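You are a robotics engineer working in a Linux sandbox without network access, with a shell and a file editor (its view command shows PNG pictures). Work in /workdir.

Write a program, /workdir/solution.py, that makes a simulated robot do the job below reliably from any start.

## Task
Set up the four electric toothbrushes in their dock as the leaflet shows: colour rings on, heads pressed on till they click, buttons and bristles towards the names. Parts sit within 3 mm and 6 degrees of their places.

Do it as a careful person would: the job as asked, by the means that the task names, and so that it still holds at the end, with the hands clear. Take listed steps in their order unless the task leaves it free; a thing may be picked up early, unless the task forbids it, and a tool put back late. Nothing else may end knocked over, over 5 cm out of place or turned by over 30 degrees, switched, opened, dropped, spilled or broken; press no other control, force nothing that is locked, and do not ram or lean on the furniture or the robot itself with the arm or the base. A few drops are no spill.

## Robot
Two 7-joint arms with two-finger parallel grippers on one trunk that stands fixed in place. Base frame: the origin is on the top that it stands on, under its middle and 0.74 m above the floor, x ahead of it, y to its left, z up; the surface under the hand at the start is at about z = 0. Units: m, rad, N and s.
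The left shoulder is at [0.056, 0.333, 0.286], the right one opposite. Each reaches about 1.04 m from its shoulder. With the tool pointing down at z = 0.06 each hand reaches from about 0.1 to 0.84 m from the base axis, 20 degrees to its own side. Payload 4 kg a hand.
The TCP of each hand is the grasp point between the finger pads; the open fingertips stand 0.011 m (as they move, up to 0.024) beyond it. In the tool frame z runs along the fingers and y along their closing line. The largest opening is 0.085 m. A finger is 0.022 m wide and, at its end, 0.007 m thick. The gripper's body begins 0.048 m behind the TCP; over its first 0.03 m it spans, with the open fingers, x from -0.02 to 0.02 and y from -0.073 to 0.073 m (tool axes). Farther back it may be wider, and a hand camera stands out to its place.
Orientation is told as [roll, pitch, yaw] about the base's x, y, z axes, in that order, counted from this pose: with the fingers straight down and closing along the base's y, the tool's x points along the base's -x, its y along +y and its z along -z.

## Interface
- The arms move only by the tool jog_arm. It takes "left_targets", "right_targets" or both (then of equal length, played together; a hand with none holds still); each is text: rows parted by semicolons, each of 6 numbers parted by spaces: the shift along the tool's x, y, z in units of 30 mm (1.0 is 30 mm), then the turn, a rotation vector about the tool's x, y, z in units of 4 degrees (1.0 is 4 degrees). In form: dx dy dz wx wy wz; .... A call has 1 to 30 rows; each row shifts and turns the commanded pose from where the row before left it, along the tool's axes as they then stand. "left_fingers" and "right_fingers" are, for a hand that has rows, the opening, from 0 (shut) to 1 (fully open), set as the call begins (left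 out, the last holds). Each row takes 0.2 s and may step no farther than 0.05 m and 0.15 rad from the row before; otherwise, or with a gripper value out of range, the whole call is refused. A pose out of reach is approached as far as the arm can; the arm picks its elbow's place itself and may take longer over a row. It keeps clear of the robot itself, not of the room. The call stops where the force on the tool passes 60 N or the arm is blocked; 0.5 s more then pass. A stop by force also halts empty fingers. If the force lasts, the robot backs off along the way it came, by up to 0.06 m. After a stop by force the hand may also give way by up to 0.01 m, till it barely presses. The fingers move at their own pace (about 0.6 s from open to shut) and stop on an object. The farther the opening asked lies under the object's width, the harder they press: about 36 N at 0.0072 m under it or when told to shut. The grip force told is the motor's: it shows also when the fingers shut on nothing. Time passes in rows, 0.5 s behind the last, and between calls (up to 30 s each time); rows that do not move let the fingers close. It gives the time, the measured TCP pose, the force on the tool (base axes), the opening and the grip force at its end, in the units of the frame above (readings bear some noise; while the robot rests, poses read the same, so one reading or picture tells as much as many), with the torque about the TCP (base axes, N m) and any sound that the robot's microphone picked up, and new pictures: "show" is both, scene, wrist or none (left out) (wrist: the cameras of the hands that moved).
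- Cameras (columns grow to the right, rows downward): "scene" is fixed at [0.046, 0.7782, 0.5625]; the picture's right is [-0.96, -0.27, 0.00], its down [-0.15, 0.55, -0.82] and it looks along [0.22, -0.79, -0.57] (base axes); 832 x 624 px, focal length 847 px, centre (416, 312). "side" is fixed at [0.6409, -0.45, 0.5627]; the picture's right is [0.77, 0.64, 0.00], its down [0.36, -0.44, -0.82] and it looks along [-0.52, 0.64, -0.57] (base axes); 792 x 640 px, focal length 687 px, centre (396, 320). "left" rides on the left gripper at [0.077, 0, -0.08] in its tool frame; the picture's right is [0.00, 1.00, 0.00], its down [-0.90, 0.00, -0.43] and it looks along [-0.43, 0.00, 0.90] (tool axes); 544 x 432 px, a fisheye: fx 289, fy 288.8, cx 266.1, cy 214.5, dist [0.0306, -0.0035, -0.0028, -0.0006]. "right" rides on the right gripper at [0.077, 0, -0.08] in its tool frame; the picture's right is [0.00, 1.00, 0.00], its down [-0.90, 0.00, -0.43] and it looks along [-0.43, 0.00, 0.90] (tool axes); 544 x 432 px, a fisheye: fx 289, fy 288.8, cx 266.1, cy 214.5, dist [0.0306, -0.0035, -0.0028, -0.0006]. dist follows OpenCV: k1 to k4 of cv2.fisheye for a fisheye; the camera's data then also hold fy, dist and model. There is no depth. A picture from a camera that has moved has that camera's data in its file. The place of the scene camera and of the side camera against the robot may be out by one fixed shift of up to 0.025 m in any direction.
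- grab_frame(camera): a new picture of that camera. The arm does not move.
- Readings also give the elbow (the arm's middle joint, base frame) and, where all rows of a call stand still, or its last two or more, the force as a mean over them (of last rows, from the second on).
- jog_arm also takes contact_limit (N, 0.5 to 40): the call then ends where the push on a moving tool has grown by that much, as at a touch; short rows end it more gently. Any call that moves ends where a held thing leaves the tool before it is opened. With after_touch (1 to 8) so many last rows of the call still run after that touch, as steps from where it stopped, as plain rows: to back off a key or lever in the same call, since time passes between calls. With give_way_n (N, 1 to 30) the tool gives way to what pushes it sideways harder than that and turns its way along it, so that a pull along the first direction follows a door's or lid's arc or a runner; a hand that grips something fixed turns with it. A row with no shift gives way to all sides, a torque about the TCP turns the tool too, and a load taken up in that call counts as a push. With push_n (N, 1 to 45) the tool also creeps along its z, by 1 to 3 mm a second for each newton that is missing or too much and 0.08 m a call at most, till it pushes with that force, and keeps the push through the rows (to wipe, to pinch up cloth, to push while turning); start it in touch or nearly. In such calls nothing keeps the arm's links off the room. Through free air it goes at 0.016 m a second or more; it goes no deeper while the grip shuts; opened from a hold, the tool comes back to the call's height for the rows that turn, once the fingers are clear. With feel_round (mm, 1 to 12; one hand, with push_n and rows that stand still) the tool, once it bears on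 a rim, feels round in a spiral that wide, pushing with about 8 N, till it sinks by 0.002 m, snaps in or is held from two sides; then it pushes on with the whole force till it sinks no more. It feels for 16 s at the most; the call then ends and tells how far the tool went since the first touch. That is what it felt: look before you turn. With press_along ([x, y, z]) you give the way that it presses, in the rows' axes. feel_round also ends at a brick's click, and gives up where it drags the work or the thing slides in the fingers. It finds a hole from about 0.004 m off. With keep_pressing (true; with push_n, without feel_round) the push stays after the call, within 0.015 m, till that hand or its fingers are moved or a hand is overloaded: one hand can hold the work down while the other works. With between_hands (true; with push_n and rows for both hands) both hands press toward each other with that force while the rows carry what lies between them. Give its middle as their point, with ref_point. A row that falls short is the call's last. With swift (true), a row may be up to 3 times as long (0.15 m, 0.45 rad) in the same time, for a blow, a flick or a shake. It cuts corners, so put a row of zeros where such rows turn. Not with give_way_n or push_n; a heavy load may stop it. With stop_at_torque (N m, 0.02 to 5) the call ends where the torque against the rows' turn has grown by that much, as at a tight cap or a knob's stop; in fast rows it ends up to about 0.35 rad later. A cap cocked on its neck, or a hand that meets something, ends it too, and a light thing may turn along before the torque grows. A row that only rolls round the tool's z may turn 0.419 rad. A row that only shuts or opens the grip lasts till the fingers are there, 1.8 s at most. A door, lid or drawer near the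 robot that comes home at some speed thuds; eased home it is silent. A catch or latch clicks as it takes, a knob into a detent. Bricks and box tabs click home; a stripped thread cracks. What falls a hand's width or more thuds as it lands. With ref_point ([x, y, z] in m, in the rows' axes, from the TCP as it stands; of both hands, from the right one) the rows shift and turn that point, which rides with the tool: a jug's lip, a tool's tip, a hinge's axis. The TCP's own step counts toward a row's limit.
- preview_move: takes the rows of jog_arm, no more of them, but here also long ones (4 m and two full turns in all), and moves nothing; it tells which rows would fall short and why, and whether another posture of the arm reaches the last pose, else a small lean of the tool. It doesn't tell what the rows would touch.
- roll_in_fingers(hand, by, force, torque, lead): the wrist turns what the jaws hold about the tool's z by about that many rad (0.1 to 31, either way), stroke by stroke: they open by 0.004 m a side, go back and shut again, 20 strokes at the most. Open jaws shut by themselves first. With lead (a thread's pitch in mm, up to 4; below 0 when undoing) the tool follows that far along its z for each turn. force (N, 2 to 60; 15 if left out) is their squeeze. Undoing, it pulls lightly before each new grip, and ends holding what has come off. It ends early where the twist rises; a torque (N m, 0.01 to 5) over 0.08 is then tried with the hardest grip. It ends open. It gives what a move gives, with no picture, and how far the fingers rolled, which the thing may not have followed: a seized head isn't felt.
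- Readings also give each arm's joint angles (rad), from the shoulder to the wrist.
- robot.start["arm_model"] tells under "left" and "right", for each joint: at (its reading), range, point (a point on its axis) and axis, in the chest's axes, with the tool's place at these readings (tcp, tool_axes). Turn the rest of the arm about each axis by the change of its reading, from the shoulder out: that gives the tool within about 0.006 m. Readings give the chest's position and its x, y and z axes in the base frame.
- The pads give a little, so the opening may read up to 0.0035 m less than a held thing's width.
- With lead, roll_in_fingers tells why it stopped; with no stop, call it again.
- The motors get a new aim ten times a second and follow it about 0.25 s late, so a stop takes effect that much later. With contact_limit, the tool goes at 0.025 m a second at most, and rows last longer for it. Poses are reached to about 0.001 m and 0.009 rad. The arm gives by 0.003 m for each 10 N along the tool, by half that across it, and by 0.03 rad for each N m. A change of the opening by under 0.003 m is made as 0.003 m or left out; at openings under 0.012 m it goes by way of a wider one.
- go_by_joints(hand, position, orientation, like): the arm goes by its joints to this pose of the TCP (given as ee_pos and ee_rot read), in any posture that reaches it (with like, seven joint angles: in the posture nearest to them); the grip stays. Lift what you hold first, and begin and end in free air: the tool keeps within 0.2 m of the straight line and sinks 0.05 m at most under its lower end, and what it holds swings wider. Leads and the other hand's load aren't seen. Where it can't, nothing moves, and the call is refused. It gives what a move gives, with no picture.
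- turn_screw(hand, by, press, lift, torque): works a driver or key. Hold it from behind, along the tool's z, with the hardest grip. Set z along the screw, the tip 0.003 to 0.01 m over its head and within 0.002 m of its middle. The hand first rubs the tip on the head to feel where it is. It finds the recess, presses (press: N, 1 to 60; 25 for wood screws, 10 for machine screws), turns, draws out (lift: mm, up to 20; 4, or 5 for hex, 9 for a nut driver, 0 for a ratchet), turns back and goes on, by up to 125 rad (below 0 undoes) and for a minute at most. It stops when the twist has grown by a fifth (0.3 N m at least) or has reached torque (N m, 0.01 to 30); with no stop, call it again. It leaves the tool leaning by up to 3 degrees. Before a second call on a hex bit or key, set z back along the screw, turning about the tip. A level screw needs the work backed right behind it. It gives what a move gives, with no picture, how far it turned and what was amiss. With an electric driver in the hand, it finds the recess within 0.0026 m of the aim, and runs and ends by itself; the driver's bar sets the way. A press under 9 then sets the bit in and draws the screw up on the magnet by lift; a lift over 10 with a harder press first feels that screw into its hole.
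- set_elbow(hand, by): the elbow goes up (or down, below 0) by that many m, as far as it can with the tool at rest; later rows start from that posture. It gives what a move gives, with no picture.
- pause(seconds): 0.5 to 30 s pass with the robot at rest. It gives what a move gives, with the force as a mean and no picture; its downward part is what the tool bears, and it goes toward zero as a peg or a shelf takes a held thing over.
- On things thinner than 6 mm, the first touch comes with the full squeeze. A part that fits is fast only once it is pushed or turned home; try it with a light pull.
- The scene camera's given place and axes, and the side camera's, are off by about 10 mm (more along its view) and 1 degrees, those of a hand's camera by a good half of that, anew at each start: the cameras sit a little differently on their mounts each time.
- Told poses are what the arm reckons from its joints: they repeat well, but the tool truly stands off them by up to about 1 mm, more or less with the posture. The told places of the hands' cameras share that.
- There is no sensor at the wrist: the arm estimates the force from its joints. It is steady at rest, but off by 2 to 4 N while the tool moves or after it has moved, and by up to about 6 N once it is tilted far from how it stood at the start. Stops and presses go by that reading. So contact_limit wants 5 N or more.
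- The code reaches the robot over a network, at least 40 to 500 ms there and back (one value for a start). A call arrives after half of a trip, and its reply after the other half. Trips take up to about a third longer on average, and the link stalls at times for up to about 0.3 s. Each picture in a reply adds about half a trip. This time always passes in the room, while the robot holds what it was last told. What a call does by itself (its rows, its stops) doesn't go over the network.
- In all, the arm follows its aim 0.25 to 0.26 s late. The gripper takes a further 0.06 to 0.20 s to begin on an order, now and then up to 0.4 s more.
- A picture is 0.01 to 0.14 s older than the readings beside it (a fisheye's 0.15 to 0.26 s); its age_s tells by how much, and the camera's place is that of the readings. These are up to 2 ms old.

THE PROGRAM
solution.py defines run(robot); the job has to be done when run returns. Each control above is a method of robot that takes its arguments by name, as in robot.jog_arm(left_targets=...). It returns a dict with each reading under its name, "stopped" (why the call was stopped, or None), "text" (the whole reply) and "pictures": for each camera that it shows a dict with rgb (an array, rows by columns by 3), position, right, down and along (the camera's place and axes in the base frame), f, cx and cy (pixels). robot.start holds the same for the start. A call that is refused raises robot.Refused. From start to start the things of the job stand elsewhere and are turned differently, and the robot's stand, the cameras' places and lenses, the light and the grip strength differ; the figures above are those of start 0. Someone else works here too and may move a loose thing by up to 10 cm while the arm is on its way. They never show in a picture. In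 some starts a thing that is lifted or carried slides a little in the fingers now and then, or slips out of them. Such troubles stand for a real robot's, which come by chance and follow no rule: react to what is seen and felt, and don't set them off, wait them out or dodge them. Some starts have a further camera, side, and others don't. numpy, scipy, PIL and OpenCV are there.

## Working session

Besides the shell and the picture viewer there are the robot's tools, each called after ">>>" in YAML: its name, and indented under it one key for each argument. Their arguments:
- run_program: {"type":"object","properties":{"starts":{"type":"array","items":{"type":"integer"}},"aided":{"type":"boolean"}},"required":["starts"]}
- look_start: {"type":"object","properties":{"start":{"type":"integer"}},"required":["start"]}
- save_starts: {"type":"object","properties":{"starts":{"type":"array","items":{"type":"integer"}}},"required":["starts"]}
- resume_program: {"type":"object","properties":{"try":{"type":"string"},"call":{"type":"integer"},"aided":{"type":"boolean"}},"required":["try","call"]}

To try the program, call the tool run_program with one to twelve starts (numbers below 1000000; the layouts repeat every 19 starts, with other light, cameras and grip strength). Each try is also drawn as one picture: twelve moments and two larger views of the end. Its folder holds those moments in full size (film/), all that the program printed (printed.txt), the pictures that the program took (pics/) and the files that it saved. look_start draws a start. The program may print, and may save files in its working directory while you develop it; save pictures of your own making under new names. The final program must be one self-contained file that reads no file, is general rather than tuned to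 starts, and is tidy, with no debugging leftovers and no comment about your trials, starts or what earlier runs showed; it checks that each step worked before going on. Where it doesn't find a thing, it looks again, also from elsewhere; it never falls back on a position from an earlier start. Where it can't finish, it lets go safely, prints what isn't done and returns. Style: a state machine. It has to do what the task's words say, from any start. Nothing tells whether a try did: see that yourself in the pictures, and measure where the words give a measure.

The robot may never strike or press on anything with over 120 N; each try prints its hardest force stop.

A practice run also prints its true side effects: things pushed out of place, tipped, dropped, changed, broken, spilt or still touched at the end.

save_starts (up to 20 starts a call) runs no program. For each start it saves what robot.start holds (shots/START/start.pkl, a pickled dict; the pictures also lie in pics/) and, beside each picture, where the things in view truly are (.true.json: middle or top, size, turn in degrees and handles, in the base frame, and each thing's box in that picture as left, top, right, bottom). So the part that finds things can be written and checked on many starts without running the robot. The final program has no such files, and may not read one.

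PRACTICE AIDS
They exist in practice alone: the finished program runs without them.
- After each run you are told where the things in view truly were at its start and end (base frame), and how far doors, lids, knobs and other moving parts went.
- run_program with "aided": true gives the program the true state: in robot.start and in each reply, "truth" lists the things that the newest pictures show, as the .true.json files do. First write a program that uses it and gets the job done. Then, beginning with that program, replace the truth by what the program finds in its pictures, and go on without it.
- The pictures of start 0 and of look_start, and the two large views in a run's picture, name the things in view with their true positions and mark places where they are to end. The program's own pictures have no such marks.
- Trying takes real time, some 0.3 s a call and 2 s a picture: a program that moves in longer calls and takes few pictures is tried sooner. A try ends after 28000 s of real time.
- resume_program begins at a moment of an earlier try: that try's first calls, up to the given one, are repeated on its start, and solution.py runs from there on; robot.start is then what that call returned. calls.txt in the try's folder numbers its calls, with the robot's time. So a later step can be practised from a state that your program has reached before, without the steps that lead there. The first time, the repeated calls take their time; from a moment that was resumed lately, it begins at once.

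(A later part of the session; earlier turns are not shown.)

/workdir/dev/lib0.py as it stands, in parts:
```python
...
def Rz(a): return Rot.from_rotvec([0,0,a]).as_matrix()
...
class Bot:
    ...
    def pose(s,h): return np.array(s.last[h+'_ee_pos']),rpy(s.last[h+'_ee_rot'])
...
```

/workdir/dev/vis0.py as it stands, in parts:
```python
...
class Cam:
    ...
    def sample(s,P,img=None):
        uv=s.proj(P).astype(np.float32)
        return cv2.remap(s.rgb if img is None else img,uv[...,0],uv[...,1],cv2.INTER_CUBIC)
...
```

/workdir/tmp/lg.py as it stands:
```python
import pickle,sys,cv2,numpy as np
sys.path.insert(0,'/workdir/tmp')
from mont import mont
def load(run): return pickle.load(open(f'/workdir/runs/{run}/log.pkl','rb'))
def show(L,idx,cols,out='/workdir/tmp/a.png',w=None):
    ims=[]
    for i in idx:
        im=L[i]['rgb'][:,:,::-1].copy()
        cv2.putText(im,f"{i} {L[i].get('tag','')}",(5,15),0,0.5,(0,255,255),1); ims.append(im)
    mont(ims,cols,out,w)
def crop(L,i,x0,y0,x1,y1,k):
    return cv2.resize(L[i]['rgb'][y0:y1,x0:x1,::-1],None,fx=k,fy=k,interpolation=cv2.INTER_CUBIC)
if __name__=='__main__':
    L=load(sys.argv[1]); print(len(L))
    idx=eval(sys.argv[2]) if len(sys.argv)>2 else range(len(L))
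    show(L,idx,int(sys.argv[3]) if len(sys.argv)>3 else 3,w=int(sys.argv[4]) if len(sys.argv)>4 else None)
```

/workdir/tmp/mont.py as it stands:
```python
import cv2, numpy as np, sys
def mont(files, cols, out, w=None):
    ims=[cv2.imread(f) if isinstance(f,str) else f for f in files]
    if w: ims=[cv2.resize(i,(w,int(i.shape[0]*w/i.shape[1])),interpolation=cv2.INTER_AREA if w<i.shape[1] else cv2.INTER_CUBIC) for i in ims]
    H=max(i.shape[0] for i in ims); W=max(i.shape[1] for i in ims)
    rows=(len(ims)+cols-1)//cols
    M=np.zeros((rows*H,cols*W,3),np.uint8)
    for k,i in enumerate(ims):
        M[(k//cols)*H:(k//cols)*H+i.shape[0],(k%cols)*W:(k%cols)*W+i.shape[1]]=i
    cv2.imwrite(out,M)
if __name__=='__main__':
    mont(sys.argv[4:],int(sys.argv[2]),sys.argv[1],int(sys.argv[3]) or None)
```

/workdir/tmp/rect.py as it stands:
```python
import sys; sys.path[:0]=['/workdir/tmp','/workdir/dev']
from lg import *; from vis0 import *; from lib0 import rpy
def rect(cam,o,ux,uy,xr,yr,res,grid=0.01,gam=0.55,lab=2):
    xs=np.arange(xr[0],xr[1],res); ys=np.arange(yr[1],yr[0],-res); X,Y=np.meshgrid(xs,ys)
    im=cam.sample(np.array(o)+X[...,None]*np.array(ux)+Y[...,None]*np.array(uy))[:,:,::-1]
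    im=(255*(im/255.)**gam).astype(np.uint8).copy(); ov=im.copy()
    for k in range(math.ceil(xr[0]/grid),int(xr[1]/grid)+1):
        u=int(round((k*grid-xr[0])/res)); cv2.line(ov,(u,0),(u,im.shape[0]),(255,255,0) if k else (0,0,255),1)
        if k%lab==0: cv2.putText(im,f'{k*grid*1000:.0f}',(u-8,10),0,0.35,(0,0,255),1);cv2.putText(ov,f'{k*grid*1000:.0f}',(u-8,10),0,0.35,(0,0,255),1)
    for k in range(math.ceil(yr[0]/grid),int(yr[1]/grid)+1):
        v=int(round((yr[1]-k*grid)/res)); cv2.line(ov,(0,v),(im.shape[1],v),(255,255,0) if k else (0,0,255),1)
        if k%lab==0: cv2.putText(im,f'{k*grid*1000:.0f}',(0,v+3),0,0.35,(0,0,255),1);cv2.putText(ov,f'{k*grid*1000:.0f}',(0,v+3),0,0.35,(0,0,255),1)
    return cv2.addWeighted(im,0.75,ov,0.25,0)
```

>>> run_program:
  starts: [9]
  aided: true

```text
start 9: the program ran to its end; ended at 154 s after 84 calls; force stops 0; side effects: none; picture: runs/005_start9/film.png
truly, at the start (base frame, m): toothbrush dock middle [0.318, -0.093, 0.017], turned 30.0 degrees; black toothbrush handle middle [0.114, 0.137, 0.085], turned -86.0 degrees; red brush ring middle [0.163, -0.258, 0.004], turned 88.0 degrees; white toothbrush handle middle [0.328, 0.15, 0.085], turned -119.0 degrees; purple brush ring middle [0.224, 0.109, 0.004], turned 168.0 degrees; pink toothbrush handle middle [0.107, 0.082, 0.085], turned -26.0 degrees; yellow brush ring middle [0.4, -0.225, 0.004], turned 132.0 degrees; green toothbrush handle middle [0.224, 0.205, 0.085], turned -106.0 degrees; blue brush ring middle [0.352, -0.308, 0.004], turned -89.0 degrees; fresh brush head middle [0.288, -0.241, 0.05], turned -89.0 degrees; fresh brush head middle [0.289, -0.281, 0.05], turned -89.0 degrees; fresh brush head middle [0.289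, -0.321, 0.05], turned -89.0 degrees; fresh brush head middle [0.29, -0.361, 0.05], turned -89.0 degrees; leaflet middle [0.582, -0.132, 0.133], turned -86.0 degrees; snake plant middle [0.645, -0.59, 0.25], turned -90.0 degrees; tenth socket switch middle [0.809, -0.485, 0.287], turned to 7.0 degrees (shut -7.0, open 7.0)
truly, at the end (base frame, m): toothbrush dock middle [0.318, -0.093, 0.017], turned 30.0 degrees; black toothbrush handle middle [0.114, 0.137, 0.085], turned -86.0 degrees; red brush ring middle [0.163, -0.258, 0.004], turned 88.0 degrees; white toothbrush handle middle [0.288, -0.101, 0.105], turned 30.0 degrees; purple brush ring middle [0.224, 0.109, 0.004], turned 168.0 degrees; pink toothbrush handle middle [0.107, 0.082, 0.085], turned -26.0 degrees; yellow brush ring middle [0.289, -0.101, 0.164], turned 26.0 degrees; green toothbrush handle middle [0.224, 0.205, 0.085], turned -106.0 degrees; blue brush ring middle [0.352, -0.308, 0.004], turned -89.0 degrees; fresh brush head middle [0.288, -0.241, 0.05], turned -89.0 degrees; fresh brush head middle [0.29, -0.103, 0.206], turned 30.0 degrees; fresh brush head middle [0.289, -0.321, 0.05], turned -89.0 degrees; fresh brush head middle [0.29, -0.361, 0.05], turned -89.0 degrees; brush head holder middle [0.291, -0.301, 0.014], turned -89.0 degrees; leaflet middle [0.582, -0.132, 0.133], turned -86.0 degrees
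truly, parts that move: tenth socket switch turns from -7 (shut) to 7 (open) degrees: 7 at the start, 7 to 7 on the way, 7 at the end; ninth socket switch turns from -7 (shut) to 7 (open) degrees: -7 at the start, -7 to -7 on the way, -7 at the end
.288 -0.102  0.265] err [-0.3  0.   0. ] ang 0.17 q [0.545, 0.094, -0.262, 1.906, 0.028, 1.14, 1.279] F [1.9, 0.2, 6.9] w 0.0132 t 140.3
   ["right joints allow a turn about the tool's z of: [4.363, -1.745]"] [0.2879, -0.1015, 0.2654] [1.9, 0.2, 6.9] 0.0132
   ["right joints allow a turn about the tool's z of: [4.363, -1.745]"] [0.2891, -0.1008, 0.2583] [-0.1, -1.1, 14.1] 0.0132
   ["right joints allow a turn about the tool's z of: [4.363, -3.142]", 'heard: snap'] [0.29, -0.0996, 0.2527] [0.5, 0.2, 25.1] 0.0132
   ["right joints allow a turn about the tool's z of: [4.363, -1.92]"] [0.2908, -0.099, 0.2419] [-0.5, 0.3, 29.7] 0.0132
pressed [0.2907, -0.099, 0.2419] [-0.54, 0.25, 29.57] 0.0132
[ 0.288 -0.102  0.   ] [{'name': 'fresh brush head', 'centre': [0.288, -0.241, 0.05], 'size': [0.014, 0.018, 0.077], 'yaw': -89.0, 'tilt': 0, 'foot_top_z': [0.012, 0.089]}, {'name': 'fresh brush head', 'centre': [0.291, -0.102, 0.206], 'size': [0.014, 0.018, 0.077], 'yaw': 30.0, 'tilt': 2, 'foot_top_z': [0.168, 0.245]}, {'name': 'fresh brush head', 'centre': [0.289, -0.321, 0.05], 'size': [0.014, 0.018, 0.077], 'yaw': -89.0, 'tilt': 0, 'foot_top_z': [0.012, 0.089]}, {'name': 'fresh brush head', 'centre': [0.29, -0.361, 0.05], 'size': [0.014, 0.018, 0.077], 'yaw': -89.0, 'tilt': 0, 'foot_top_z': [0.012, 0.089]}] [{'name': 'white toothbrush handle', 'centre': [0.289, -0.101, 0.105], 'size': [0.027, 0.027, 0.17], 'yaw': 30.0, 'tilt': 1, 'foot_top_z': [0.02, 0.19]}]
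grip right 0.03 0.0296 0.1 [1.9, 0.0, 0.4]
move right [ 0.288 -0.102  0.33 ] err [ -1.2  -1.7 -13.7] ang 1.00 q [0.527, 0.061, -0.265, 1.77, 0.012, 1.33, 1.297] F [0.9, -0.2, -2.3] w 0.0296 t 152.6
end [0.2868, -0.1036, 0.3155] [0.59, -0.27, -2.19] 0.0296
[ 0.288 -0.102  0.   ] [{'name': 'fresh brush head', 'centre': [0.288, -0.241, 0.05], 'size': [0.014, 0.018, 0.077], 'yaw': -89.0, 'tilt': 0, 'foot_top_z': [0.012, 0.089]}, {'name': 'fresh brush head', 'centre': [0.29, -0.103, 0.206], 'size': [0.014, 0.018, 0.077], 'yaw': 30.0, 'tilt': 0, 'foot_top_z': [0.168, 0.245]}, {'name': 'fresh brush head', 'centre': [0.289, -0.321, 0.05], 'size': [0.014, 0.018, 0.077], 'yaw': -89.0, 'tilt': 0, 'foot_top_z': [0.012, 0.089]}, {'name': 'fresh brush head', 'centre': [0.29, -0.361, 0.05], 'size': [0.014, 0.018, 0.077], 'yaw': -89.0, 'tilt': 0, 'foot_top_z': [0.012, 0.089]}] [{'name': 'white toothbrush handle', 'centre': [0.288, -0.101, 0.105], 'size': [0.027, 0.027, 0.17], 'yaw': 30.0, 'tilt': 0, 'foot_top_z': [0.02, 0.19]}]
```

```bash
cd /workdir; grep -v "^goj" runs/005_start9/printed.txt | sed -E "s/q \[[^]]*\]//; s/'size': \[[^]]*\], //g; s/'name': //g; s/\{'fresh brush head', 'centre': \[[^]]*0.05\][^}]*\},? ?//g; s/right joints allow[^]]*\]//" | cut -c1-230 | head -62; python3 tmp/lg.py 005_start9 "[0,2,4,5,9,10,11,15,17,18,19,20]" 4 450
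```

```text
move left [0.4  0.45 0.4 ] err [0.9 0.7 0.5] ang 0.16  F [-0.5, -0.5, -0.5] w 0.0852 t 4.7
move right [ 0.458 -0.474  0.33 ] err [-0.1 -0.1  0.5] ang 0.16  F [2.0, 0.5, -0.9] w 0.0852 t 5.6
grip right 0.05 0.0504 0.1 [2.3, 1.4, -1.2]
move right [0.328 0.15  0.21 ] err [0.2 0.8 0.3] ang 0.32  F [2.3, -0.2, -0.1] w 0.0504 t 14.8
hover [0.3281, 0.1505, 0.2104] [1.35, 0.19, -0.08] 0.0504
move right [0.328 0.15  0.128] err [-0.1 -0.1  0.1] ang 0.32  F [1.8, 1.6, 0.9] w 0.0504 t 18.0
around [0.3279, 0.1498, 0.1285] [1.81, 1.7, 0.9] 0.0504
grip right 0 0.0256 47.3 [1.5, 1.0, 0.7]
grip [0.3279, 0.1497, 0.1284] [1.43, 0.97, 0.66] 0.0256
move right [0.328 0.15  0.32 ] err [ 0.2 -0.4 -0.1] ang 0.36  F [0.5, 0.0, -1.9] w 0.0256 t 24.9
lift [0.328, 0.1497, 0.32] [0.55, -0.18, -1.53] 0.0256
[{'white toothbrush handle', 'centre': [0.329, 0.15, 0.277], 'yaw': -119.0, 'tilt': 1, 'foot_top_z': [0.191, 0.362]}]
move right [ 0.288 -0.101  0.172] err [-0.3 -0.3 -0.1] ang 0.16  F [1.3, 1.1, -1.9] w 0.0256 t 37.3
over [0.2879, -0.1011, 0.1721] [1.05, 0.33, -2.56] 0.0256
[ 0.28801924 -0.1010718   0.        ] [{'white toothbrush handle', 'centre': [0.288, -0.101, 0.129], 'yaw': 30.0, 'tilt': 1, 'foot_top_z': [0.044, 0.214]}]
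STOP stopped in row 10 (right hand): the force on the tool changed by as much as was asked; the commanded pose now lies on the row's line, as far along as the tool got
move right [ 0.288 -0.101  0.14 ] err [ 0.2 -0.   8.1] ang 0.16  F [2.0, 0.6, -0.8] w 0.0256 t 41.5
   ["", "stopped in row 10 (right hand): the force on the tool changed by as much as was asked; the commanded pose now lies on the row's line, as far along as the tool got"] [0.2882, -0.1011, 0.1481] [2.0, 0.6, -0.8] 0.0256
in [0.2882, -0.1011, 0.1481] [1.91, 0.64, -0.82] 0.0256
[{'white toothbrush handle', 'centre': [0.288, -0.101, 0.105], 'yaw': 30.0, 'tilt': 1, 'foot_top_z': [0.02, 0.19]}]
grip right 0.045 0.0456 0.1 [1.9, 0.6, -1.0]
move right [ 0.288 -0.101  0.26 ] err [-0.1 -0.4  0.4] ang 0.12  F [1.3, -0.2, -0.8] w 0.0456 t 46.2
placed [0.2879, -0.1015, 0.2602] [1.9, -0.51, -0.73] 0.0456
[{'white toothbrush handle', 'centre': [0.288, -0.102, 0.105], 'yaw': 30.0, 'tilt': 0, 'foot_top_z': [0.02, 0.19]}]
move right [ 0.288 -0.102  0.3  ] err [ 0.3 -0.1  0.7] ang 0.01  F [0.7, 0.2, -0.2] w 0.0456 t 48.6
grip right 0.035 0.0356 0.1 [1.7, 1.4, -2.2]
move right [ 0.4   -0.225  0.06 ] err [ 0.1 -0.1  0.2] ang 0.29  F [2.4, 0.6, -0.9] w 0.0356 t 64.4
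ringhover [0.3999, -0.2251, 0.0602] [1.85, 0.42, -1.38] 0.0356
STOP stopped in row 14 (right hand): the force on the tool changed by as much as was asked; the commanded pose now lies on the row's line, as far along as the tool got
move right [ 0.4   -0.225  0.015] err [ 0.1 -0.1  8.1] ang 0.18  F [0.3, 1.5, 0.5] w 0.0356 t 69.4
   ["", "stopped in row 14 (right hand): the force on the tool changed by as much as was asked; the commanded pose now lies on the row's line, as far along as the tool got"] [0.4001, -0.2251, 0.0231] [0.3, 1.5, 0.5] 0.0356
touch [0.4002, -0.2251, 0.0231] [0.38, 1.34, 0.1] 0.0356
move right [ 0.4   -0.225  0.026] err [0.5 0.  0. ] ang 0.37  F [2.0, -0.3, -0.7] w 0.0356 t 71.8
grip right 0.0 0.0164 46.6 [2.1, -0.2, -0.8]
move right [ 0.4   -0.225  0.28 ] err [-1.2  0.3  0. ] ang 0.37  F [1.3, 0.4, -1.3] w 0.0164 t 75.8
ring held [0.3988, -0.2247, 0.2796] [1.16, 0.35, -1.3] 0.0164
[{'yellow brush ring', 'centre': [0.399, -0.225, 0.258], 'yaw': 132.0, 'tilt': 0, 'foot_top_z': [0.254, 0.262]}]
move right [ 0.288 -0.102  0.222] err [0.4 0.  0. ] ang 0.16  F [0.7, 0.3, -0.8] w 0.0164 t 91.0
ring over [0.2883, -0.1019, 0.2224] [0.66, 0.11, -0.89] 0.0164
STOP stopped in row 15 (right hand): the force on the tool changed by as much as was asked; the commanded pose now lies on the row's line, as far along as the tool got
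move right [ 0.288 -0.102  0.178] err [0.3 0.1 8. ] ang 0.16  F [1.2, 1.3, -0.8] w 0.0164 t 96.1
   ["", "stopped in row 15 (right hand): the force on the tool changed by as much as was asked; the commanded pose now lies on the row's line, as far along as the tool got"] [0.2883, -0.1019, 0.186] [1.2, 1.3, -0.8] 0.0164
ring on [0.2882, -0.102, 0.186] [1.14, 1.21, -1.12] 0.0164
[{'yellow brush ring', 'centre': [0.288, -0.102, 0.164], 'yaw': 26.0, 'tilt': 0, 'foot_top_z': [0.16, 0.168]}]
grip right 0.03 0.03 0.0 [1.1, 1.2, -1.2]
move right [ 0.288 -0.102  0.3  ] err [-0.4 -0.1  1. ] ang 0.26  F [1.3, -0.1, -1.6] w 0.03 t 101.5
ring left [0.2874, -0.102, 0.3002] [1.16, -0.53, -1.36] 0.03
[{'yellow brush ring', 'centre': [0.288, -0.102, 0.164], 'yaw': 26.0, 'tilt': 0, 'foot_top_z': [0.16, 0.168]}]
grip right 0.026 0.026 0.1 [0.3, 0.8, -0.5]
move right [ 0.291 -0.281  0.13 ] err [-0.2 -0.2  0.3] ang 0.23  F [1.4, 1.6, 0.5] w 0.026 t 113.9
head hover [0.2906, -0.2811, 0.1299] [2.08, 1.08, 0.25] 0.026
move right [ 0.291 -0.281  0.097] err [ 0.1 -0.1  0.4] ang 0.16  F [0.4, -0.3, -0.1] w 0.026 t 116.8
head around [0.2911, -0.2811, 0.097] [1.07, 0.08, -0.56] 0.026
grip right 0 0.0132 46.9 [1.1, 0.1, -0.5]
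head grip [0.2911, -0.2811, 0.097] [1.09, 0.1, -0.46] 0.0132
move right [ 0.291 -0.281  0.13 ] err [-0.5 -0.  -0.2] ang 0.16  F [1.5, 0.0, -0.8] w 0.0132 t 123.8
   [""] [0.2905, -0.281, 0.1298] [1.5, 0.0, -0.8] 0.0132
move right [ 0.291 -0.281  0.33 ] err [-0.5  0.3  0.6] ang 0.11  F [1.9, 0.2, -1.2] w 0.0132 t 125.5
head held [0.2906, -0.2807, 0.3303] [1.77, 0.06, -1.03] 0.0132
[{'fresh brush head', 'centre': [0.288, -0.28, 0.284], 'yaw': -90.0, 'tilt': 0, 'foot_top_z': [0.245, 0.322]}, ]
move right [ 0.288 -0.102  0.28 ] err [-0.4  0.3 -0.8] ang 0.12  F [1.5, 1.2, -0.3] w 0.0132 t 133.6
head over [0.2879, -0.1021, 0.2796] [1.4, 1.11, -0.26] 0.0132
21
```

View /workdir/tmp/a.png

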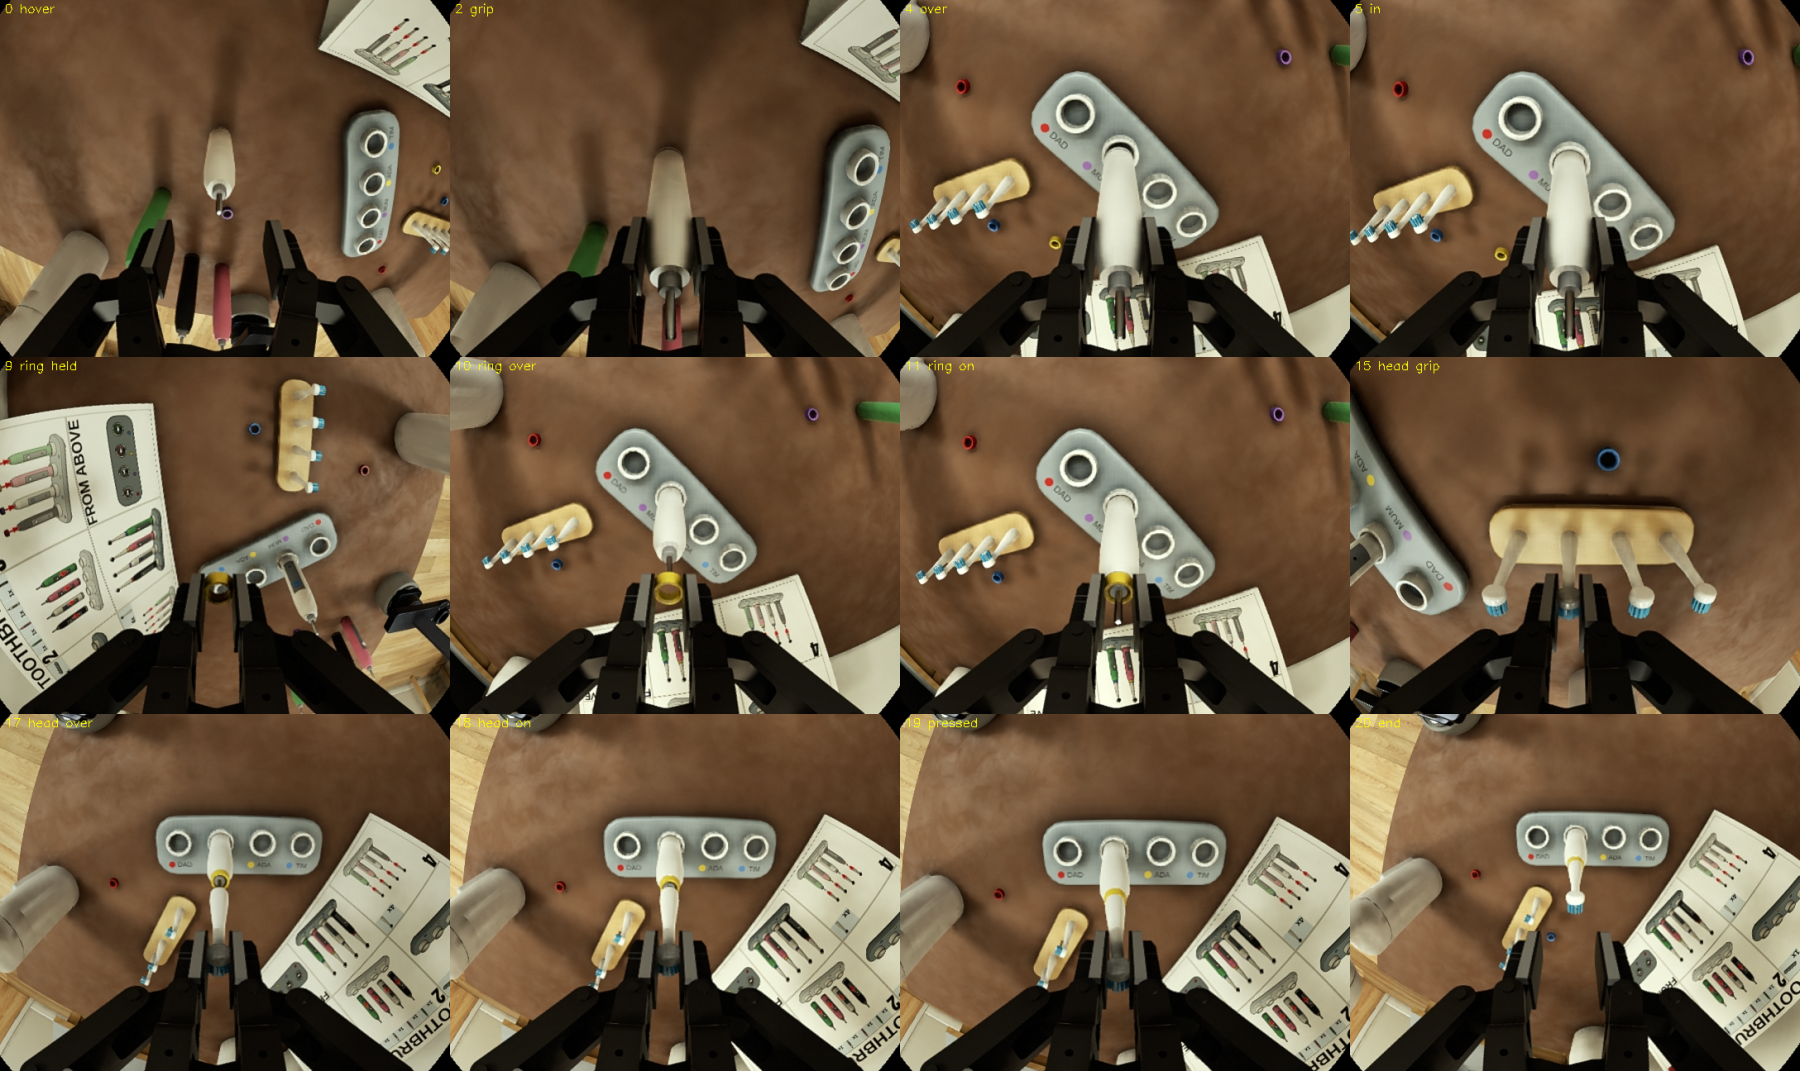

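```bash
cd /workdir; ls -l --time-style=full-iso runs/005_start9 | awk '{print $7,$9}'; python3 - <<'EOF'
import sys,json,glob; sys.path[:0]=['tmp','dev']
from rect import *
from lib0 import Rz
ims=[]
for s in range(19):
    st=pickle.load(open(f'shots/{s}/start.pkl','rb'))
    t=[t for t in json.load(open(f'shots/{s}/pics/000_scene.true.json'))['things'] if t['name']=='leaflet'][0]
    R=Rz(math.radians(t['yaw'])); o=np.array(t['centre'])*[1,1,0]+R@[0,-0.0965,0]
    up=R@np.array([0,0.155,0.265]); up/=np.linalg.norm(up); n=np.cross(R[:,0],up)
    best=max(('scene','side'),key=lambda c:(lambda v:v@n/(v@v))(st['pictures'][c]['position']-o-up*0.1))
    xs=np.arange(-0.22,0.22,0.0013); ys=np.arange(0.31,-0.01,-0.0013); X,Y=np.meshgrid(xs,ys)
    ims.append(Cam(st['pictures'][best]).sample(o+X[...,None]*R[:,0]+Y[...,None]*up)[:,:,::-1])
mont(ims,5,'tmp/a.png')
EOF
```

```text
 
00:00:00.000000000 calls.txt
17:56:38.586781122 film
00:00:00.000000000 film.png
17:56:32.226780853 log.pkl
17:56:32.210286342 pics
17:56:32.214780853 printed.txt
17:54:03.103665013 solution.py
```

View /workdir/tmp/a.png

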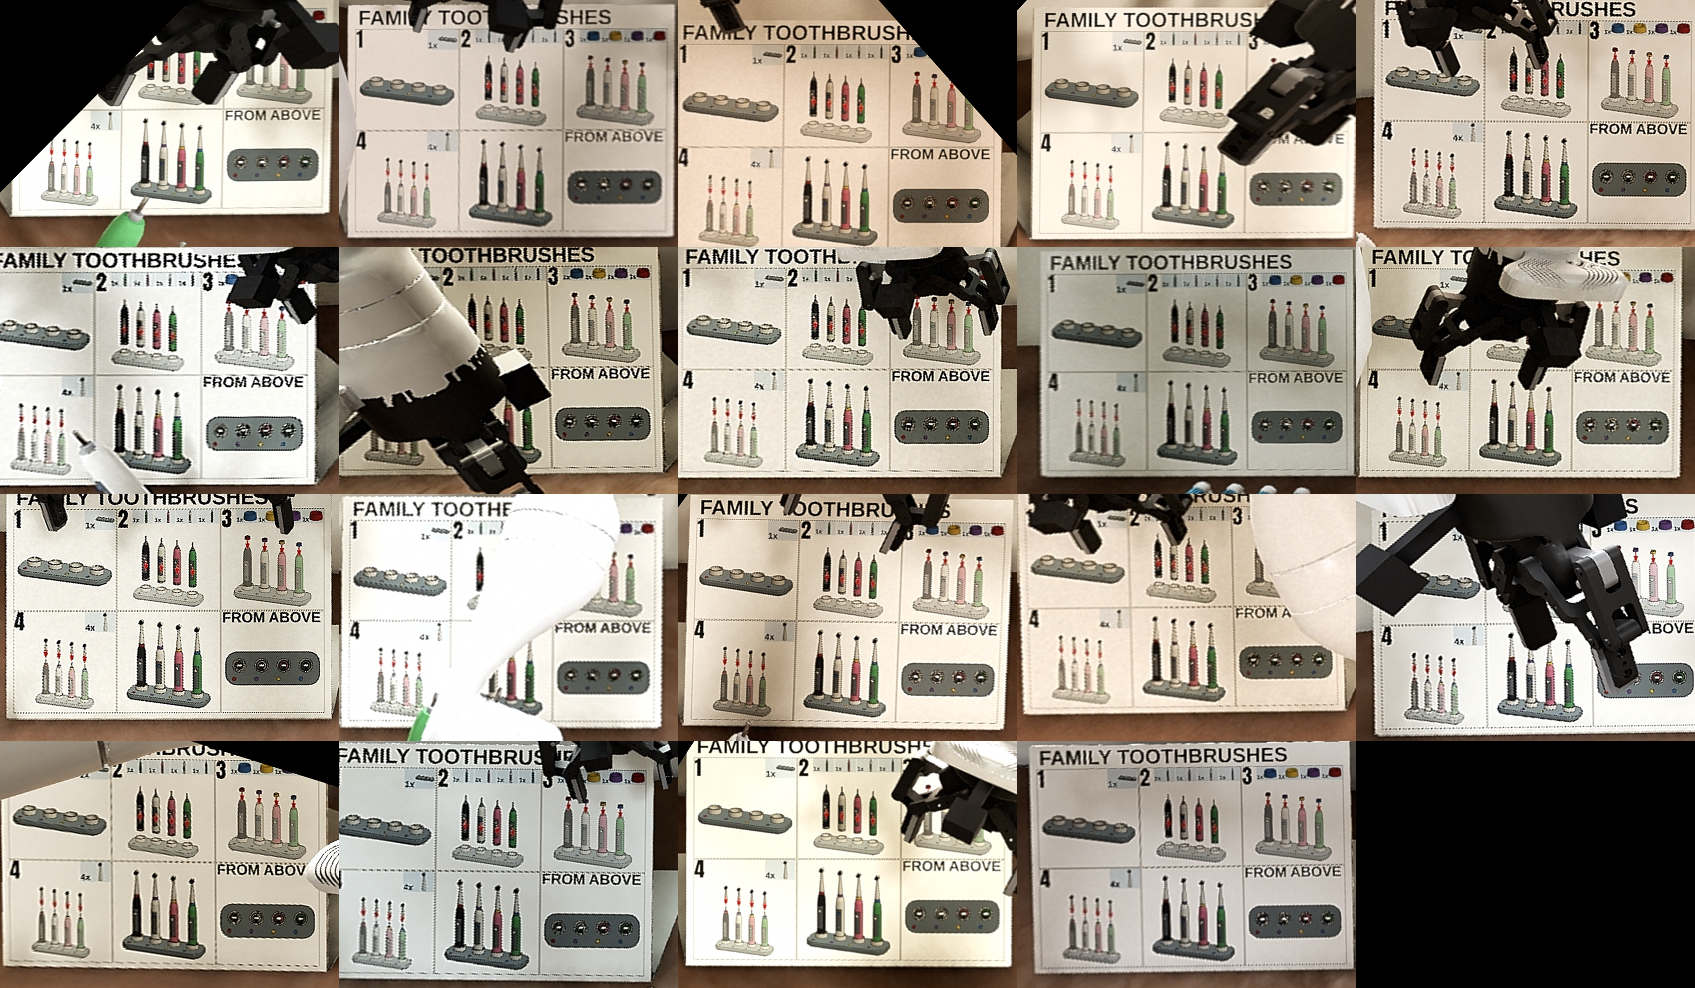

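```bash
cd /workdir; mkdir -p src; cat > src/a_head.py <<'EOF'
"""Sets up four electric toothbrushes in their dock: handles, then colour rings, then heads.

Lengths are in metres, angles in radians, poses are (position, axes) in the base frame.
A part's z runs up its axis from its foot; its front (button, bristles, names) faces its -y.
"""
import math

import cv2
import numpy as np
from scipy import ndimage
from scipy.spatial.transform import Rotation

# ---------------------------------------------------------------- the product, as on the leaflet

BRUSHES = (("black", "red"), ("white", "purple"), ("pink", "yellow"), ("green", "blue"))

DOCK_HALF = (0.1275, 0.045)
DOCK_TOP, RIM_TOP = 0.020, 0.034
SOCKETS = np.array([[(k - 1.5) * 0.06, 0.008, DOCK_TOP] for k in range(4)])
DOTS = SOCKETS + [-0.014, -0.036, 0.0]
HOLDER_HALF = (0.085, 0.025)
HOLDER_TOP = 0.012
PEGS = np.array([[(k - 1.5) * 0.04, 0.0, HOLDER_TOP] for k in range(4)])
LEAFLET_HALF, LEAFLET_DEPTH, LEAFLET_TOP = 0.21, 0.155, 0.265

SHOULDER, NECK_TOP, SHAFT_TOP = 0.140, 0.148, 0.170
RING_HEIGHT, RING_OUTER, RING_INNER = 0.008, 0.0087, 0.006
HEAD_LENGTH, DISC_AT, DISC_RADIUS = 0.077, 0.070, 0.007

# Each kind of part as capsules (from, to, radius) along its axis.
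BULK = {
    "handle": ((0.0135, 0.115, 0.0135), (0.115, 0.138, 0.0105), (0.138, 0.167, 0.004)),
    "ring": ((0.004, 0.0041, 0.009),),
    "head": ((0.007, 0.060, 0.007), (0.068, 0.070, 0.0085)),
}

# ---------------------------------------------------------------- geometry

UP = np.array([0.0, 0.0, 1.0])
TOOL_DOWN = np.diag([-1.0, 1.0, -1.0])


def turn(vector):
    """Rotation matrices for rotation vectors."""
    vector = np.asarray(vector, float)
    return Rotation.from_rotvec(vector.reshape(-1, 3)).as_matrix().reshape(vector.shape[:-1] + (3, 3))


def turn_of(matrix):
    """Rotation vectors for rotation matrices."""
    return Rotation.from_matrix(matrix.reshape(-1, 3, 3)).as_rotvec().reshape(matrix.shape[:-1])


def about_y(angle):
    return turn(np.multiply.outer(angle, [0.0, 1.0, 0.0]))


def about_z(angle):
    return turn(np.multiply.outer(angle, UP))


def tool_axes(yaw, pitch):
    """The tool pointing down, its fingers swung ahead by pitch, then turned by yaw."""
    return about_z(yaw) @ about_y(-np.asarray(pitch)) @ TOOL_DOWN


def apply(matrix, vector):
    return (matrix @ np.asarray(vector)[..., None])[..., 0]


def inverse(matrix):
    return np.swapaxes(matrix, -1, -2)


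def length(vector):
    return np.linalg.norm(vector, axis=-1)


def unit(vector):
    return vector / (length(vector)[..., None] + 1e-12)


def wrap(angle):
    return (angle + math.pi) % (2 * math.pi) - math.pi


def yaw_of(axes):
    return math.atan2(axes[1, 0] - axes[0, 1], axes[0, 0] + axes[1, 1])


def grid(*ranges):
    """Every combination of the values, one per row."""
    return np.stack(np.meshgrid(*ranges, indexing="ij"), -1).reshape(-1, len(ranges))


def circle(count):
    angle = np.arange(count) * 2 * math.pi / count
    return np.stack([np.cos(angle), np.sin(angle), np.zeros(count)], -1)


class Trouble(Exception):
    """A step that did not work out."""

EOF
cat > src/b_kin.py <<'EOF'

# ---------------------------------------------------------------- kinematics and clearance

FINGERTIP = 0.024
OPEN = 0.085
JOINT_MARGIN = 0.28
CAMERA_PLACE = np.array([0.077, 0.0, -0.08])
CAMERA_AXES = about_y(-0.4442) @ about_z(math.pi / 2)


def hand_spheres(opening):
    """The gripper as spheres (x, y, z, radius) in the tool's frame, safety margins included."""
    half = opening / 2
    finger = [(x, half + 0.004, 0.020, 0.0055) for x in (-0.007, 0.007)]
    finger += [(x, half + 0.0075, z, 0.010) for x in (-0.004, 0.004) for z in (0.010, 0.0, -0.010)]
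    finger += [(x, half + y, -0.023, 0.013) for x in (-0.006, 0.006) for y in (0.010, 0.027)]
    finger += [(0.0, half + 0.029 + (0.033 - half) * s, -0.030 - 0.038 * s, 0.014) for s in (0.2, 0.6, 1.0)]
    finger += [(x, half / 2 + 0.010, -0.040, 0.014) for x in (-0.010, 0.010)]
    finger += [(0.0, 0.042, -0.080, 0.020), (0.0, 0.018, -0.067, 0.026), (0.066, 0.022, -0.148, 0.034)]
    body = [(0.0, 0.0, -z, 0.050) for z in (0.115, 0.15, 0.19, 0.23, 0.27)]
    body += [(-0.040, 0.0, -0.098, 0.034), (0.083, 0.0, -0.093, 0.029)]
    return np.array(finger + [(x, -y, z, r) for x, y, z, r in finger] + body)


def from_segment(points, start, end):
    along = end - start
    share = np.clip(((points - start) * along).sum(-1) / (along * along).sum(-1), 0, 1)
    return length(points - start - share[..., None] * along)


class Space:
    """What an arm has to keep clear of."""

    def __init__(self):
        self.capsules = []
        self.boxes = []
        self.fields = []

    def add_capsule(self, start, end, radius):
        self.capsules.append([*start, *end, radius])

    def add_box(self, middle, axes, half):
        self.boxes.append((np.asarray(middle), axes, np.asarray(half)))

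    def distance(self, points):
        flat = points.reshape(-1, 3)
        parts = [self._distance(flat[i:i + 8000]) for i in range(0, len(flat), 8000)]
        return np.concatenate(parts + [[]]).reshape(points.shape[:-1])

    def _distance(self, points):
        table = np.array(self.capsules)
        start, along, radius = table[:, :3], table[:, 3:6] - table[:, :3], table[:, 6]
        way = unit(along)
        ahead = points @ way.T - (start * way).sum(1)
        share = np.clip(ahead, 0, length(along))
        square = (points ** 2).sum(1)[:, None] - 2 * points @ start.T + (start ** 2).sum(1)
        nearest = (np.sqrt(np.abs(square - share * (2 * ahead - share))) - radius).min(1)
        for middle, axes, half in self.boxes:
            beyond = np.abs((points - middle) @ axes) - half
            nearest = np.minimum(nearest, length(np.maximum(beyond, 0)) + np.minimum(beyond.max(1), 0))
        for field in self.fields:
            nearest = np.minimum(nearest, field(points))
        return nearest

    def hand_room(self, position, axes, spheres):
        """Least clearance of the hand at each pose; the fingertips may come down to the table."""
        centres = position[..., None, :] + spheres[:, :3] @ inverse(axes)
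        over_table = np.where(spheres[:, 2] > -0.015, 1.0, centres[..., 2])
        return (np.minimum(self.distance(centres), over_table) - spheres[:, 3]).min(-1)


class Chain:
    """The seven joints of one arm; every method takes many postures at once."""

    def __init__(self, start, side):
        model = start["arm_model"][side]
        origin, chest = np.array(start["chest position"]), np.array(start["chest axes"]).T
        self.rest = np.array(model["at"])
        self.low, self.high = np.array(model["range"]).T
        self.points = np.array(model["point"]) @ chest.T + origin
        self.axes = unit(np.array(model["axis"]) @ chest.T)
        self.tcp = chest @ model["tcp"] + origin
        self.tool = turn(turn_of(chest @ np.array(model["tool_axes"]).T))
        self.cross = np.array([np.cross(np.eye(3), axis) for axis in self.axes])
        tip, self.straight_tool, points, axes = self.forward(np.zeros(7))
        self.signs = np.sign(axes[np.arange(7), [2, 1, 2, 1, 2, 1, 2]])
        self.foot = np.append(points[0, :2], 0.0)
        self.shoulder = self.foot + UP * points[1, 2]
        self.upper, self.fore, self.hand = np.diff([*points[[1, 3, 5], 2], tip[2]])

    def forward(self, joints):
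        """The tool's position and axes, and the joints' points and axes."""
        change = np.asarray(joints) - self.rest
        rotation = np.broadcast_to(np.eye(3), change.shape[:-1] + (3, 3))
        shift = np.zeros(change.shape[:-1] + (3,))
        points, axes = [], []
        for i, cross in enumerate(self.cross):
            points.append(rotation @ self.points[i] + shift)
            axes.append(rotation @ self.axes[i])
            angle = change[..., i, None, None]
            rotation = rotation @ (np.eye(3) + np.sin(angle) * cross + (1 - np.cos(angle)) * (cross @ cross))
            shift = points[-1] - rotation @ self.points[i]
        return rotation @ self.tcp + shift, rotation @ self.tool, np.stack(points, -2), np.stack(axes, -2)

    def follow(self, joints, position, axes, rounds=2):
        """The postures reached on going to nearby poses with the least joint motion, and the miss."""
        for _ in range(rounds):
            tip, tool, points, pins = self.forward(joints)
            twist = np.cross(inverse(tool), inverse(axes)).sum(-2) / 2
            miss = np.concatenate([position - tip, twist], -1)
            columns = np.concatenate([np.cross(pins, tip[..., None, :] - points), pins], -1)
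            pull = np.linalg.solve(inverse(columns) @ columns + 1e-5 * np.eye(6), miss[..., None])
            joints = joints + np.clip((columns @ pull)[..., 0], -0.5, 0.5)
        return joints, length(miss)

    def slack(self, joints):
        """Distance from the ends of the joints' ranges, past the margin."""
        return np.minimum(joints - self.low, self.high - joints).min(-1) - JOINT_MARGIN

    def postures(self, position, axes):
        """Elbow-up postures for poses, and for each the number of its pose."""
        swivels = np.radians([-75, -50, -25, 0, 25, 50, 75])
        index, swivel, flip_shoulder, flip_wrist = grid(np.arange(len(position)), swivels, [1, -1], [1, -1]).T
        index = index.astype(int)
        reach = position[index] - self.hand * axes[index, :, 2] - self.shoulder
        span, way = length(reach), unit(reach)
        cosine = np.clip((span ** 2 + self.upper ** 2 - self.fore ** 2) / (2 * span * self.upper), -1, 1)
        aside = unit(np.cross(UP, way))
        bulge = np.cos(swivel)[:, None] * np.cross(way, aside) + np.sin(swivel)[:, None] * aside
        upper = cosine[:, None] * way + np.sqrt(1 - cosine ** 2)[:, None] * bulge
        hinge = np.cross(bulge, way)
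        bend = np.arccos(np.clip((unit(reach - self.upper * upper) * upper).sum(-1), -1, 1))
        frame = np.stack([np.cross(hinge, upper), hinge, upper], -1)
        wrist = inverse(frame @ about_y(bend)) @ axes[index] @ self.straight_tool.T
        joints = np.column_stack([self._angles(frame, flip_shoulder), bend, self._angles(wrist, flip_wrist)])
        joints *= self.signs
        keep = self.slack(joints) > -0.03
        joints, miss = self.follow(joints[keep], position[index[keep]], axes[index[keep]], 3)
        good = (miss < 1e-3) & (self.slack(joints) > 0)
        return joints[good], index[keep][good]

    @staticmethod
    def _angles(matrix, flip):
        """The turns about z, y and z that make up the matrices."""
        return np.column_stack([np.arctan2(flip * matrix[:, 1, 2], flip * matrix[:, 0, 2]),
                                flip * np.arccos(np.clip(matrix[:, 2, 2], -1, 1)),
                                np.arctan2(flip * matrix[:, 2, 1], -flip * matrix[:, 2, 0])])

    def links(self, joints):
        """The arm in one posture as capsules (start, end, radius)."""
        tip, tool, points, pins = self.forward(joints)
        return [(self.foot, self.shoulder, 0.050),
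                (self.shoulder - 0.025 * pins[1], self.shoulder + 0.025 * pins[1], 0.056),
                (points[1], points[3], 0.058), (points[3], points[5], 0.055),
                (points[5], tip - 0.1 * tool[:, 2], 0.05),
                (tip - 0.14 * tool[:, 2] + 0.02 * tool[:, 0], tip - 0.05 * tool[:, 2], 0.085)]

    def arm_room(self, joints, space):
        """Least clearance of the links from the space, and of the hand from its own arm."""
        tip, tool, points, _ = self.forward(joints)
        shoulder, elbow, wrist = (points[..., i, None, :] for i in (1, 3, 5))
        centres = np.concatenate([shoulder + (elbow - shoulder) * np.linspace(0.3, 1, 5)[:, None],
                                  elbow + (wrist - elbow) * np.linspace(0.25, 1, 4)[:, None]], -2)
        radii = np.array([0.075, 0.075, 0.075, 0.075, 0.09, 0.07, 0.065, 0.065, 0.08])
        outside = (np.minimum(space.distance(centres), centres[..., 2] - 0.15) - radii).min(-1)
        hand = np.array([[0, 0, 0.0], [0, 0, -0.06], [0.05, 0, -0.12], [0, 0, -0.14], [0, 0, -0.22]])
        hand = tip[..., None, :] + hand @ inverse(tool)
        own = np.minimum(from_segment(hand, self.foot, self.shoulder), from_segment(hand, shoulder, elbow))
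        return np.minimum(outside, (own - [0.095, 0.135, 0.12, 0.115, 0.115]).min(-1))

    def room(self, joints, space, spheres):
        tip, tool, _, _ = self.forward(joints)
        return np.minimum(self.arm_room(joints, space), space.hand_room(tip, tool, spheres))

    def stations(self, position, axes, rise, space, spheres):
        """For each pose, the cost of working there and the best posture at the top of the way down to it.

        The hand comes straight down by rise. Poses that cannot be served cost infinitely much.
        """
        rise = np.broadcast_to(rise, len(position))
        costs, tops = np.full(len(position), np.inf), np.zeros((len(position), 7))
        shares = np.linspace(0, 1, int(rise.max() / 0.012) + 1)
        room = space.hand_room(position, axes, spheres)
        open_ = np.flatnonzero(room > 0)
        column = position[open_] + (shares[:, None] * rise[open_])[..., None] * UP
        room[open_] = space.hand_room(column, axes[open_], spheres).min(0)
        open_ = np.flatnonzero(room > 0)
        if not len(open_):
            return costs, tops
        joints, index = self.postures(position[open_], axes[open_])
        index = open_[index]
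        slack, arm = np.full(len(index), np.inf), np.full(len(index), np.inf)
        for share in np.linspace(0, 1, math.ceil(rise.max() / 0.06) + 1):
            joints, miss = self.follow(joints, position[index] + np.outer(share * rise[index], UP), axes[index])
            slack = np.minimum(slack, self.slack(joints))
            arm = np.minimum(arm, self.arm_room(joints, space))
            keep = (slack > 0) & (arm > 0) & (miss < 0.02)
            joints, index, slack, arm = joints[keep], index[keep], slack[keep], arm[keep]
        elbow = self.forward(joints)[2][:, 3, 2]
        cost = (2.5 * np.exp(-room[index] / 0.006) + 1.5 * np.exp(-arm / 0.025) + np.exp(-slack / 0.15)
                + 2.0 * np.maximum(0.6 - elbow, 0) + 0.25 * (np.abs(joints[:, 2]) + np.abs(joints[:, 4])))
        for i in np.argsort(-cost):
            costs[index[i]], tops[index[i]] = cost[i], joints[i]
        return costs, tops

    def route(self, start, goal, space, spheres):
        """Postures from start to goal that are joined by clear straight lines in joint space."""
        need = min(0.008, self.room(np.array([start, goal]), space, spheres).min() - 0.003)

        def clear(a, b):
            line = np.linspace(a, b, int(np.abs(b - a).max() / 0.05) + 2)
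            return all(self.room(part, space, spheres).min() > need for part in (line[::5], line))

        if clear(start, goal):
            return [start, goal]
        rng = np.random.default_rng(0)
        vias = start + rng.uniform(0, 1, (1500, 1)) * (goal - start)
        vias += rng.normal(size=vias.shape) * rng.uniform(0.1, 0.9, (len(vias), 1))
        vias = np.concatenate([vias] + [self._raised(end) for end in (start, goal)])
        vias = vias[self.slack(vias) > -0.15]
        vias = vias[self.room(vias, space, spheres) > 0.015]
        vias = vias[np.argsort(length(vias - start) + length(vias - goal))]
        from_start, to_goal = [], []
        for via in vias[:250]:
            first, second = clear(start, via), clear(via, goal)
            if first and second:
                return [start, via, goal]
            from_start += [via] * first
            to_goal += [via] * second
        for a in from_start[:15]:
            for b in to_goal[:15]:
                if clear(a, b):
                    return [start, a, b, goal]
        raise Trouble("no clear way for the arm")

    def _raised(self, joints):
        """Postures with the tool straight above where it is in the given one."""
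        tip, tool, _, _ = self.forward(joints)
        found = [joints]
        for height in (0.04, 0.08, 0.12, 0.16):
            found.append(self.follow(found[-1], tip + height * UP, tool)[0])
        return np.array(found[1:])

EOF
cat src/a_head.py src/b_kin.py > dev/k.py; python3 - <<'EOF'
import sys,pickle,time; sys.path[:0]=['dev']
from k import *
np.set_printoptions(precision=3,suppress=True,linewidth=200)
st=pickle.load(open('shots/0/start.pkl','rb'))
C={h:Chain(st,h) for h in('left','right')}
for h,c in C.items():
    print(c.signs,c.foot,c.shoulder,c.upper,c.fore,c.hand)
    p,R,_,_=c.forward(c.rest); print(p,st[h+'_ee_pos'])
    q,i=c.postures(p[None],R[None]); print(len(q)); print(q[:4], np.abs(c.forward(q)[0]-p).max())
print(CAMERA_AXES.T)
sp=Space()
for l in C['left'].links(np.array([-2.3,0.1,0,1.6,0,1.4,0])): sp.add_capsule(*l)
G=grid(np.radians(np.arange(0,360,15)),np.radians([-45,-30,-15,0,15,30,45]))
R=tool_axes(G[:,0],G[:,1]); P=np.tile([0.151,0.335,0.125],(len(G),1))
t=time.time(); cost,top=C['right'].stations(P,R,0.22,sp,hand_spheres(0.045)); print(time.time()-t)
np.set_printoptions(precision=1); print(cost.reshape(24,7).T)
t=time.time(); r=C['right'].route(C['right'].rest,top[cost.argmin()],sp,hand_spheres(0.045)); print(np.array(r),time.time()-t)
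EOF
```

```text
[-1.  1.  1.  1.  1.  1.  1.] [0.06 0.33 0.  ] [0.06  0.33  0.286] 0.42085663501963616 0.31428269611590554 0.30950033828615964
[0.425 0.339 0.262] [0.425, 0.3392, 0.2621]
20
[[ 0.939  0.908  1.941  1.833 -0.835  1.687 -2.075]
 [ 0.939  0.909  1.94   1.831  2.306 -1.688  1.065]
 [-2.274 -0.91  -1.247  1.779 -0.855  1.689 -2.074]
 [-2.275 -0.911 -1.248  1.777  2.285 -1.69   1.066]] 2.7714713857207585e-10
[ 1.  1. -1.  1. -1.  1. -1.] [ 0.06 -0.33  0.  ] [ 0.06  -0.33   0.286] 0.4207618464042267 0.31435121243440056 0.3094999961855802
[ 0.376 -0.013  0.256] [0.3759, -0.0127, 0.2553]
15
[[ 0.061  1.003 -1.707  1.533  1.003  1.706  1.469]
 [ 0.061  1.002 -1.707  1.535 -2.14  -1.705 -1.675]
 [ 0.06   0.751 -1.356  1.533  0.736  1.453  1.694]
 [ 0.06   0.75  -1.357  1.535 -2.407 -1.453 -1.449]] 8.791373184990903e-11
[[ 0.     1.     0.   ]
 [-0.903  0.    -0.43 ]
 [-0.43   0.     0.903]]
0.0047626495361328125
[[inf inf inf inf inf inf inf inf inf inf inf inf inf inf inf inf inf inf inf inf inf inf inf inf]
 [inf inf inf inf inf inf inf inf inf inf inf inf inf inf inf inf inf inf inf inf inf inf inf inf]
 [inf inf inf inf inf inf inf inf inf inf inf inf inf inf inf inf inf inf inf inf inf inf inf inf]
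 [inf inf inf inf inf inf inf inf inf inf inf inf inf inf inf inf inf inf inf inf inf inf inf inf]
 [inf inf inf inf inf inf inf inf inf inf inf inf inf inf inf inf inf inf inf inf inf inf inf inf]
 [inf inf inf inf inf inf inf inf inf inf inf inf inf inf inf inf inf inf inf inf inf inf inf inf]
 [inf inf inf inf inf inf inf inf inf inf inf inf inf inf inf inf inf inf inf inf inf inf inf inf]]
[[ 0.7  0.4 -0.1  1.6  0.   1.2  2.3]
 [ 0.   0.   0.   0.   0.   0.   0. ]] 0.0019023418426513672
```

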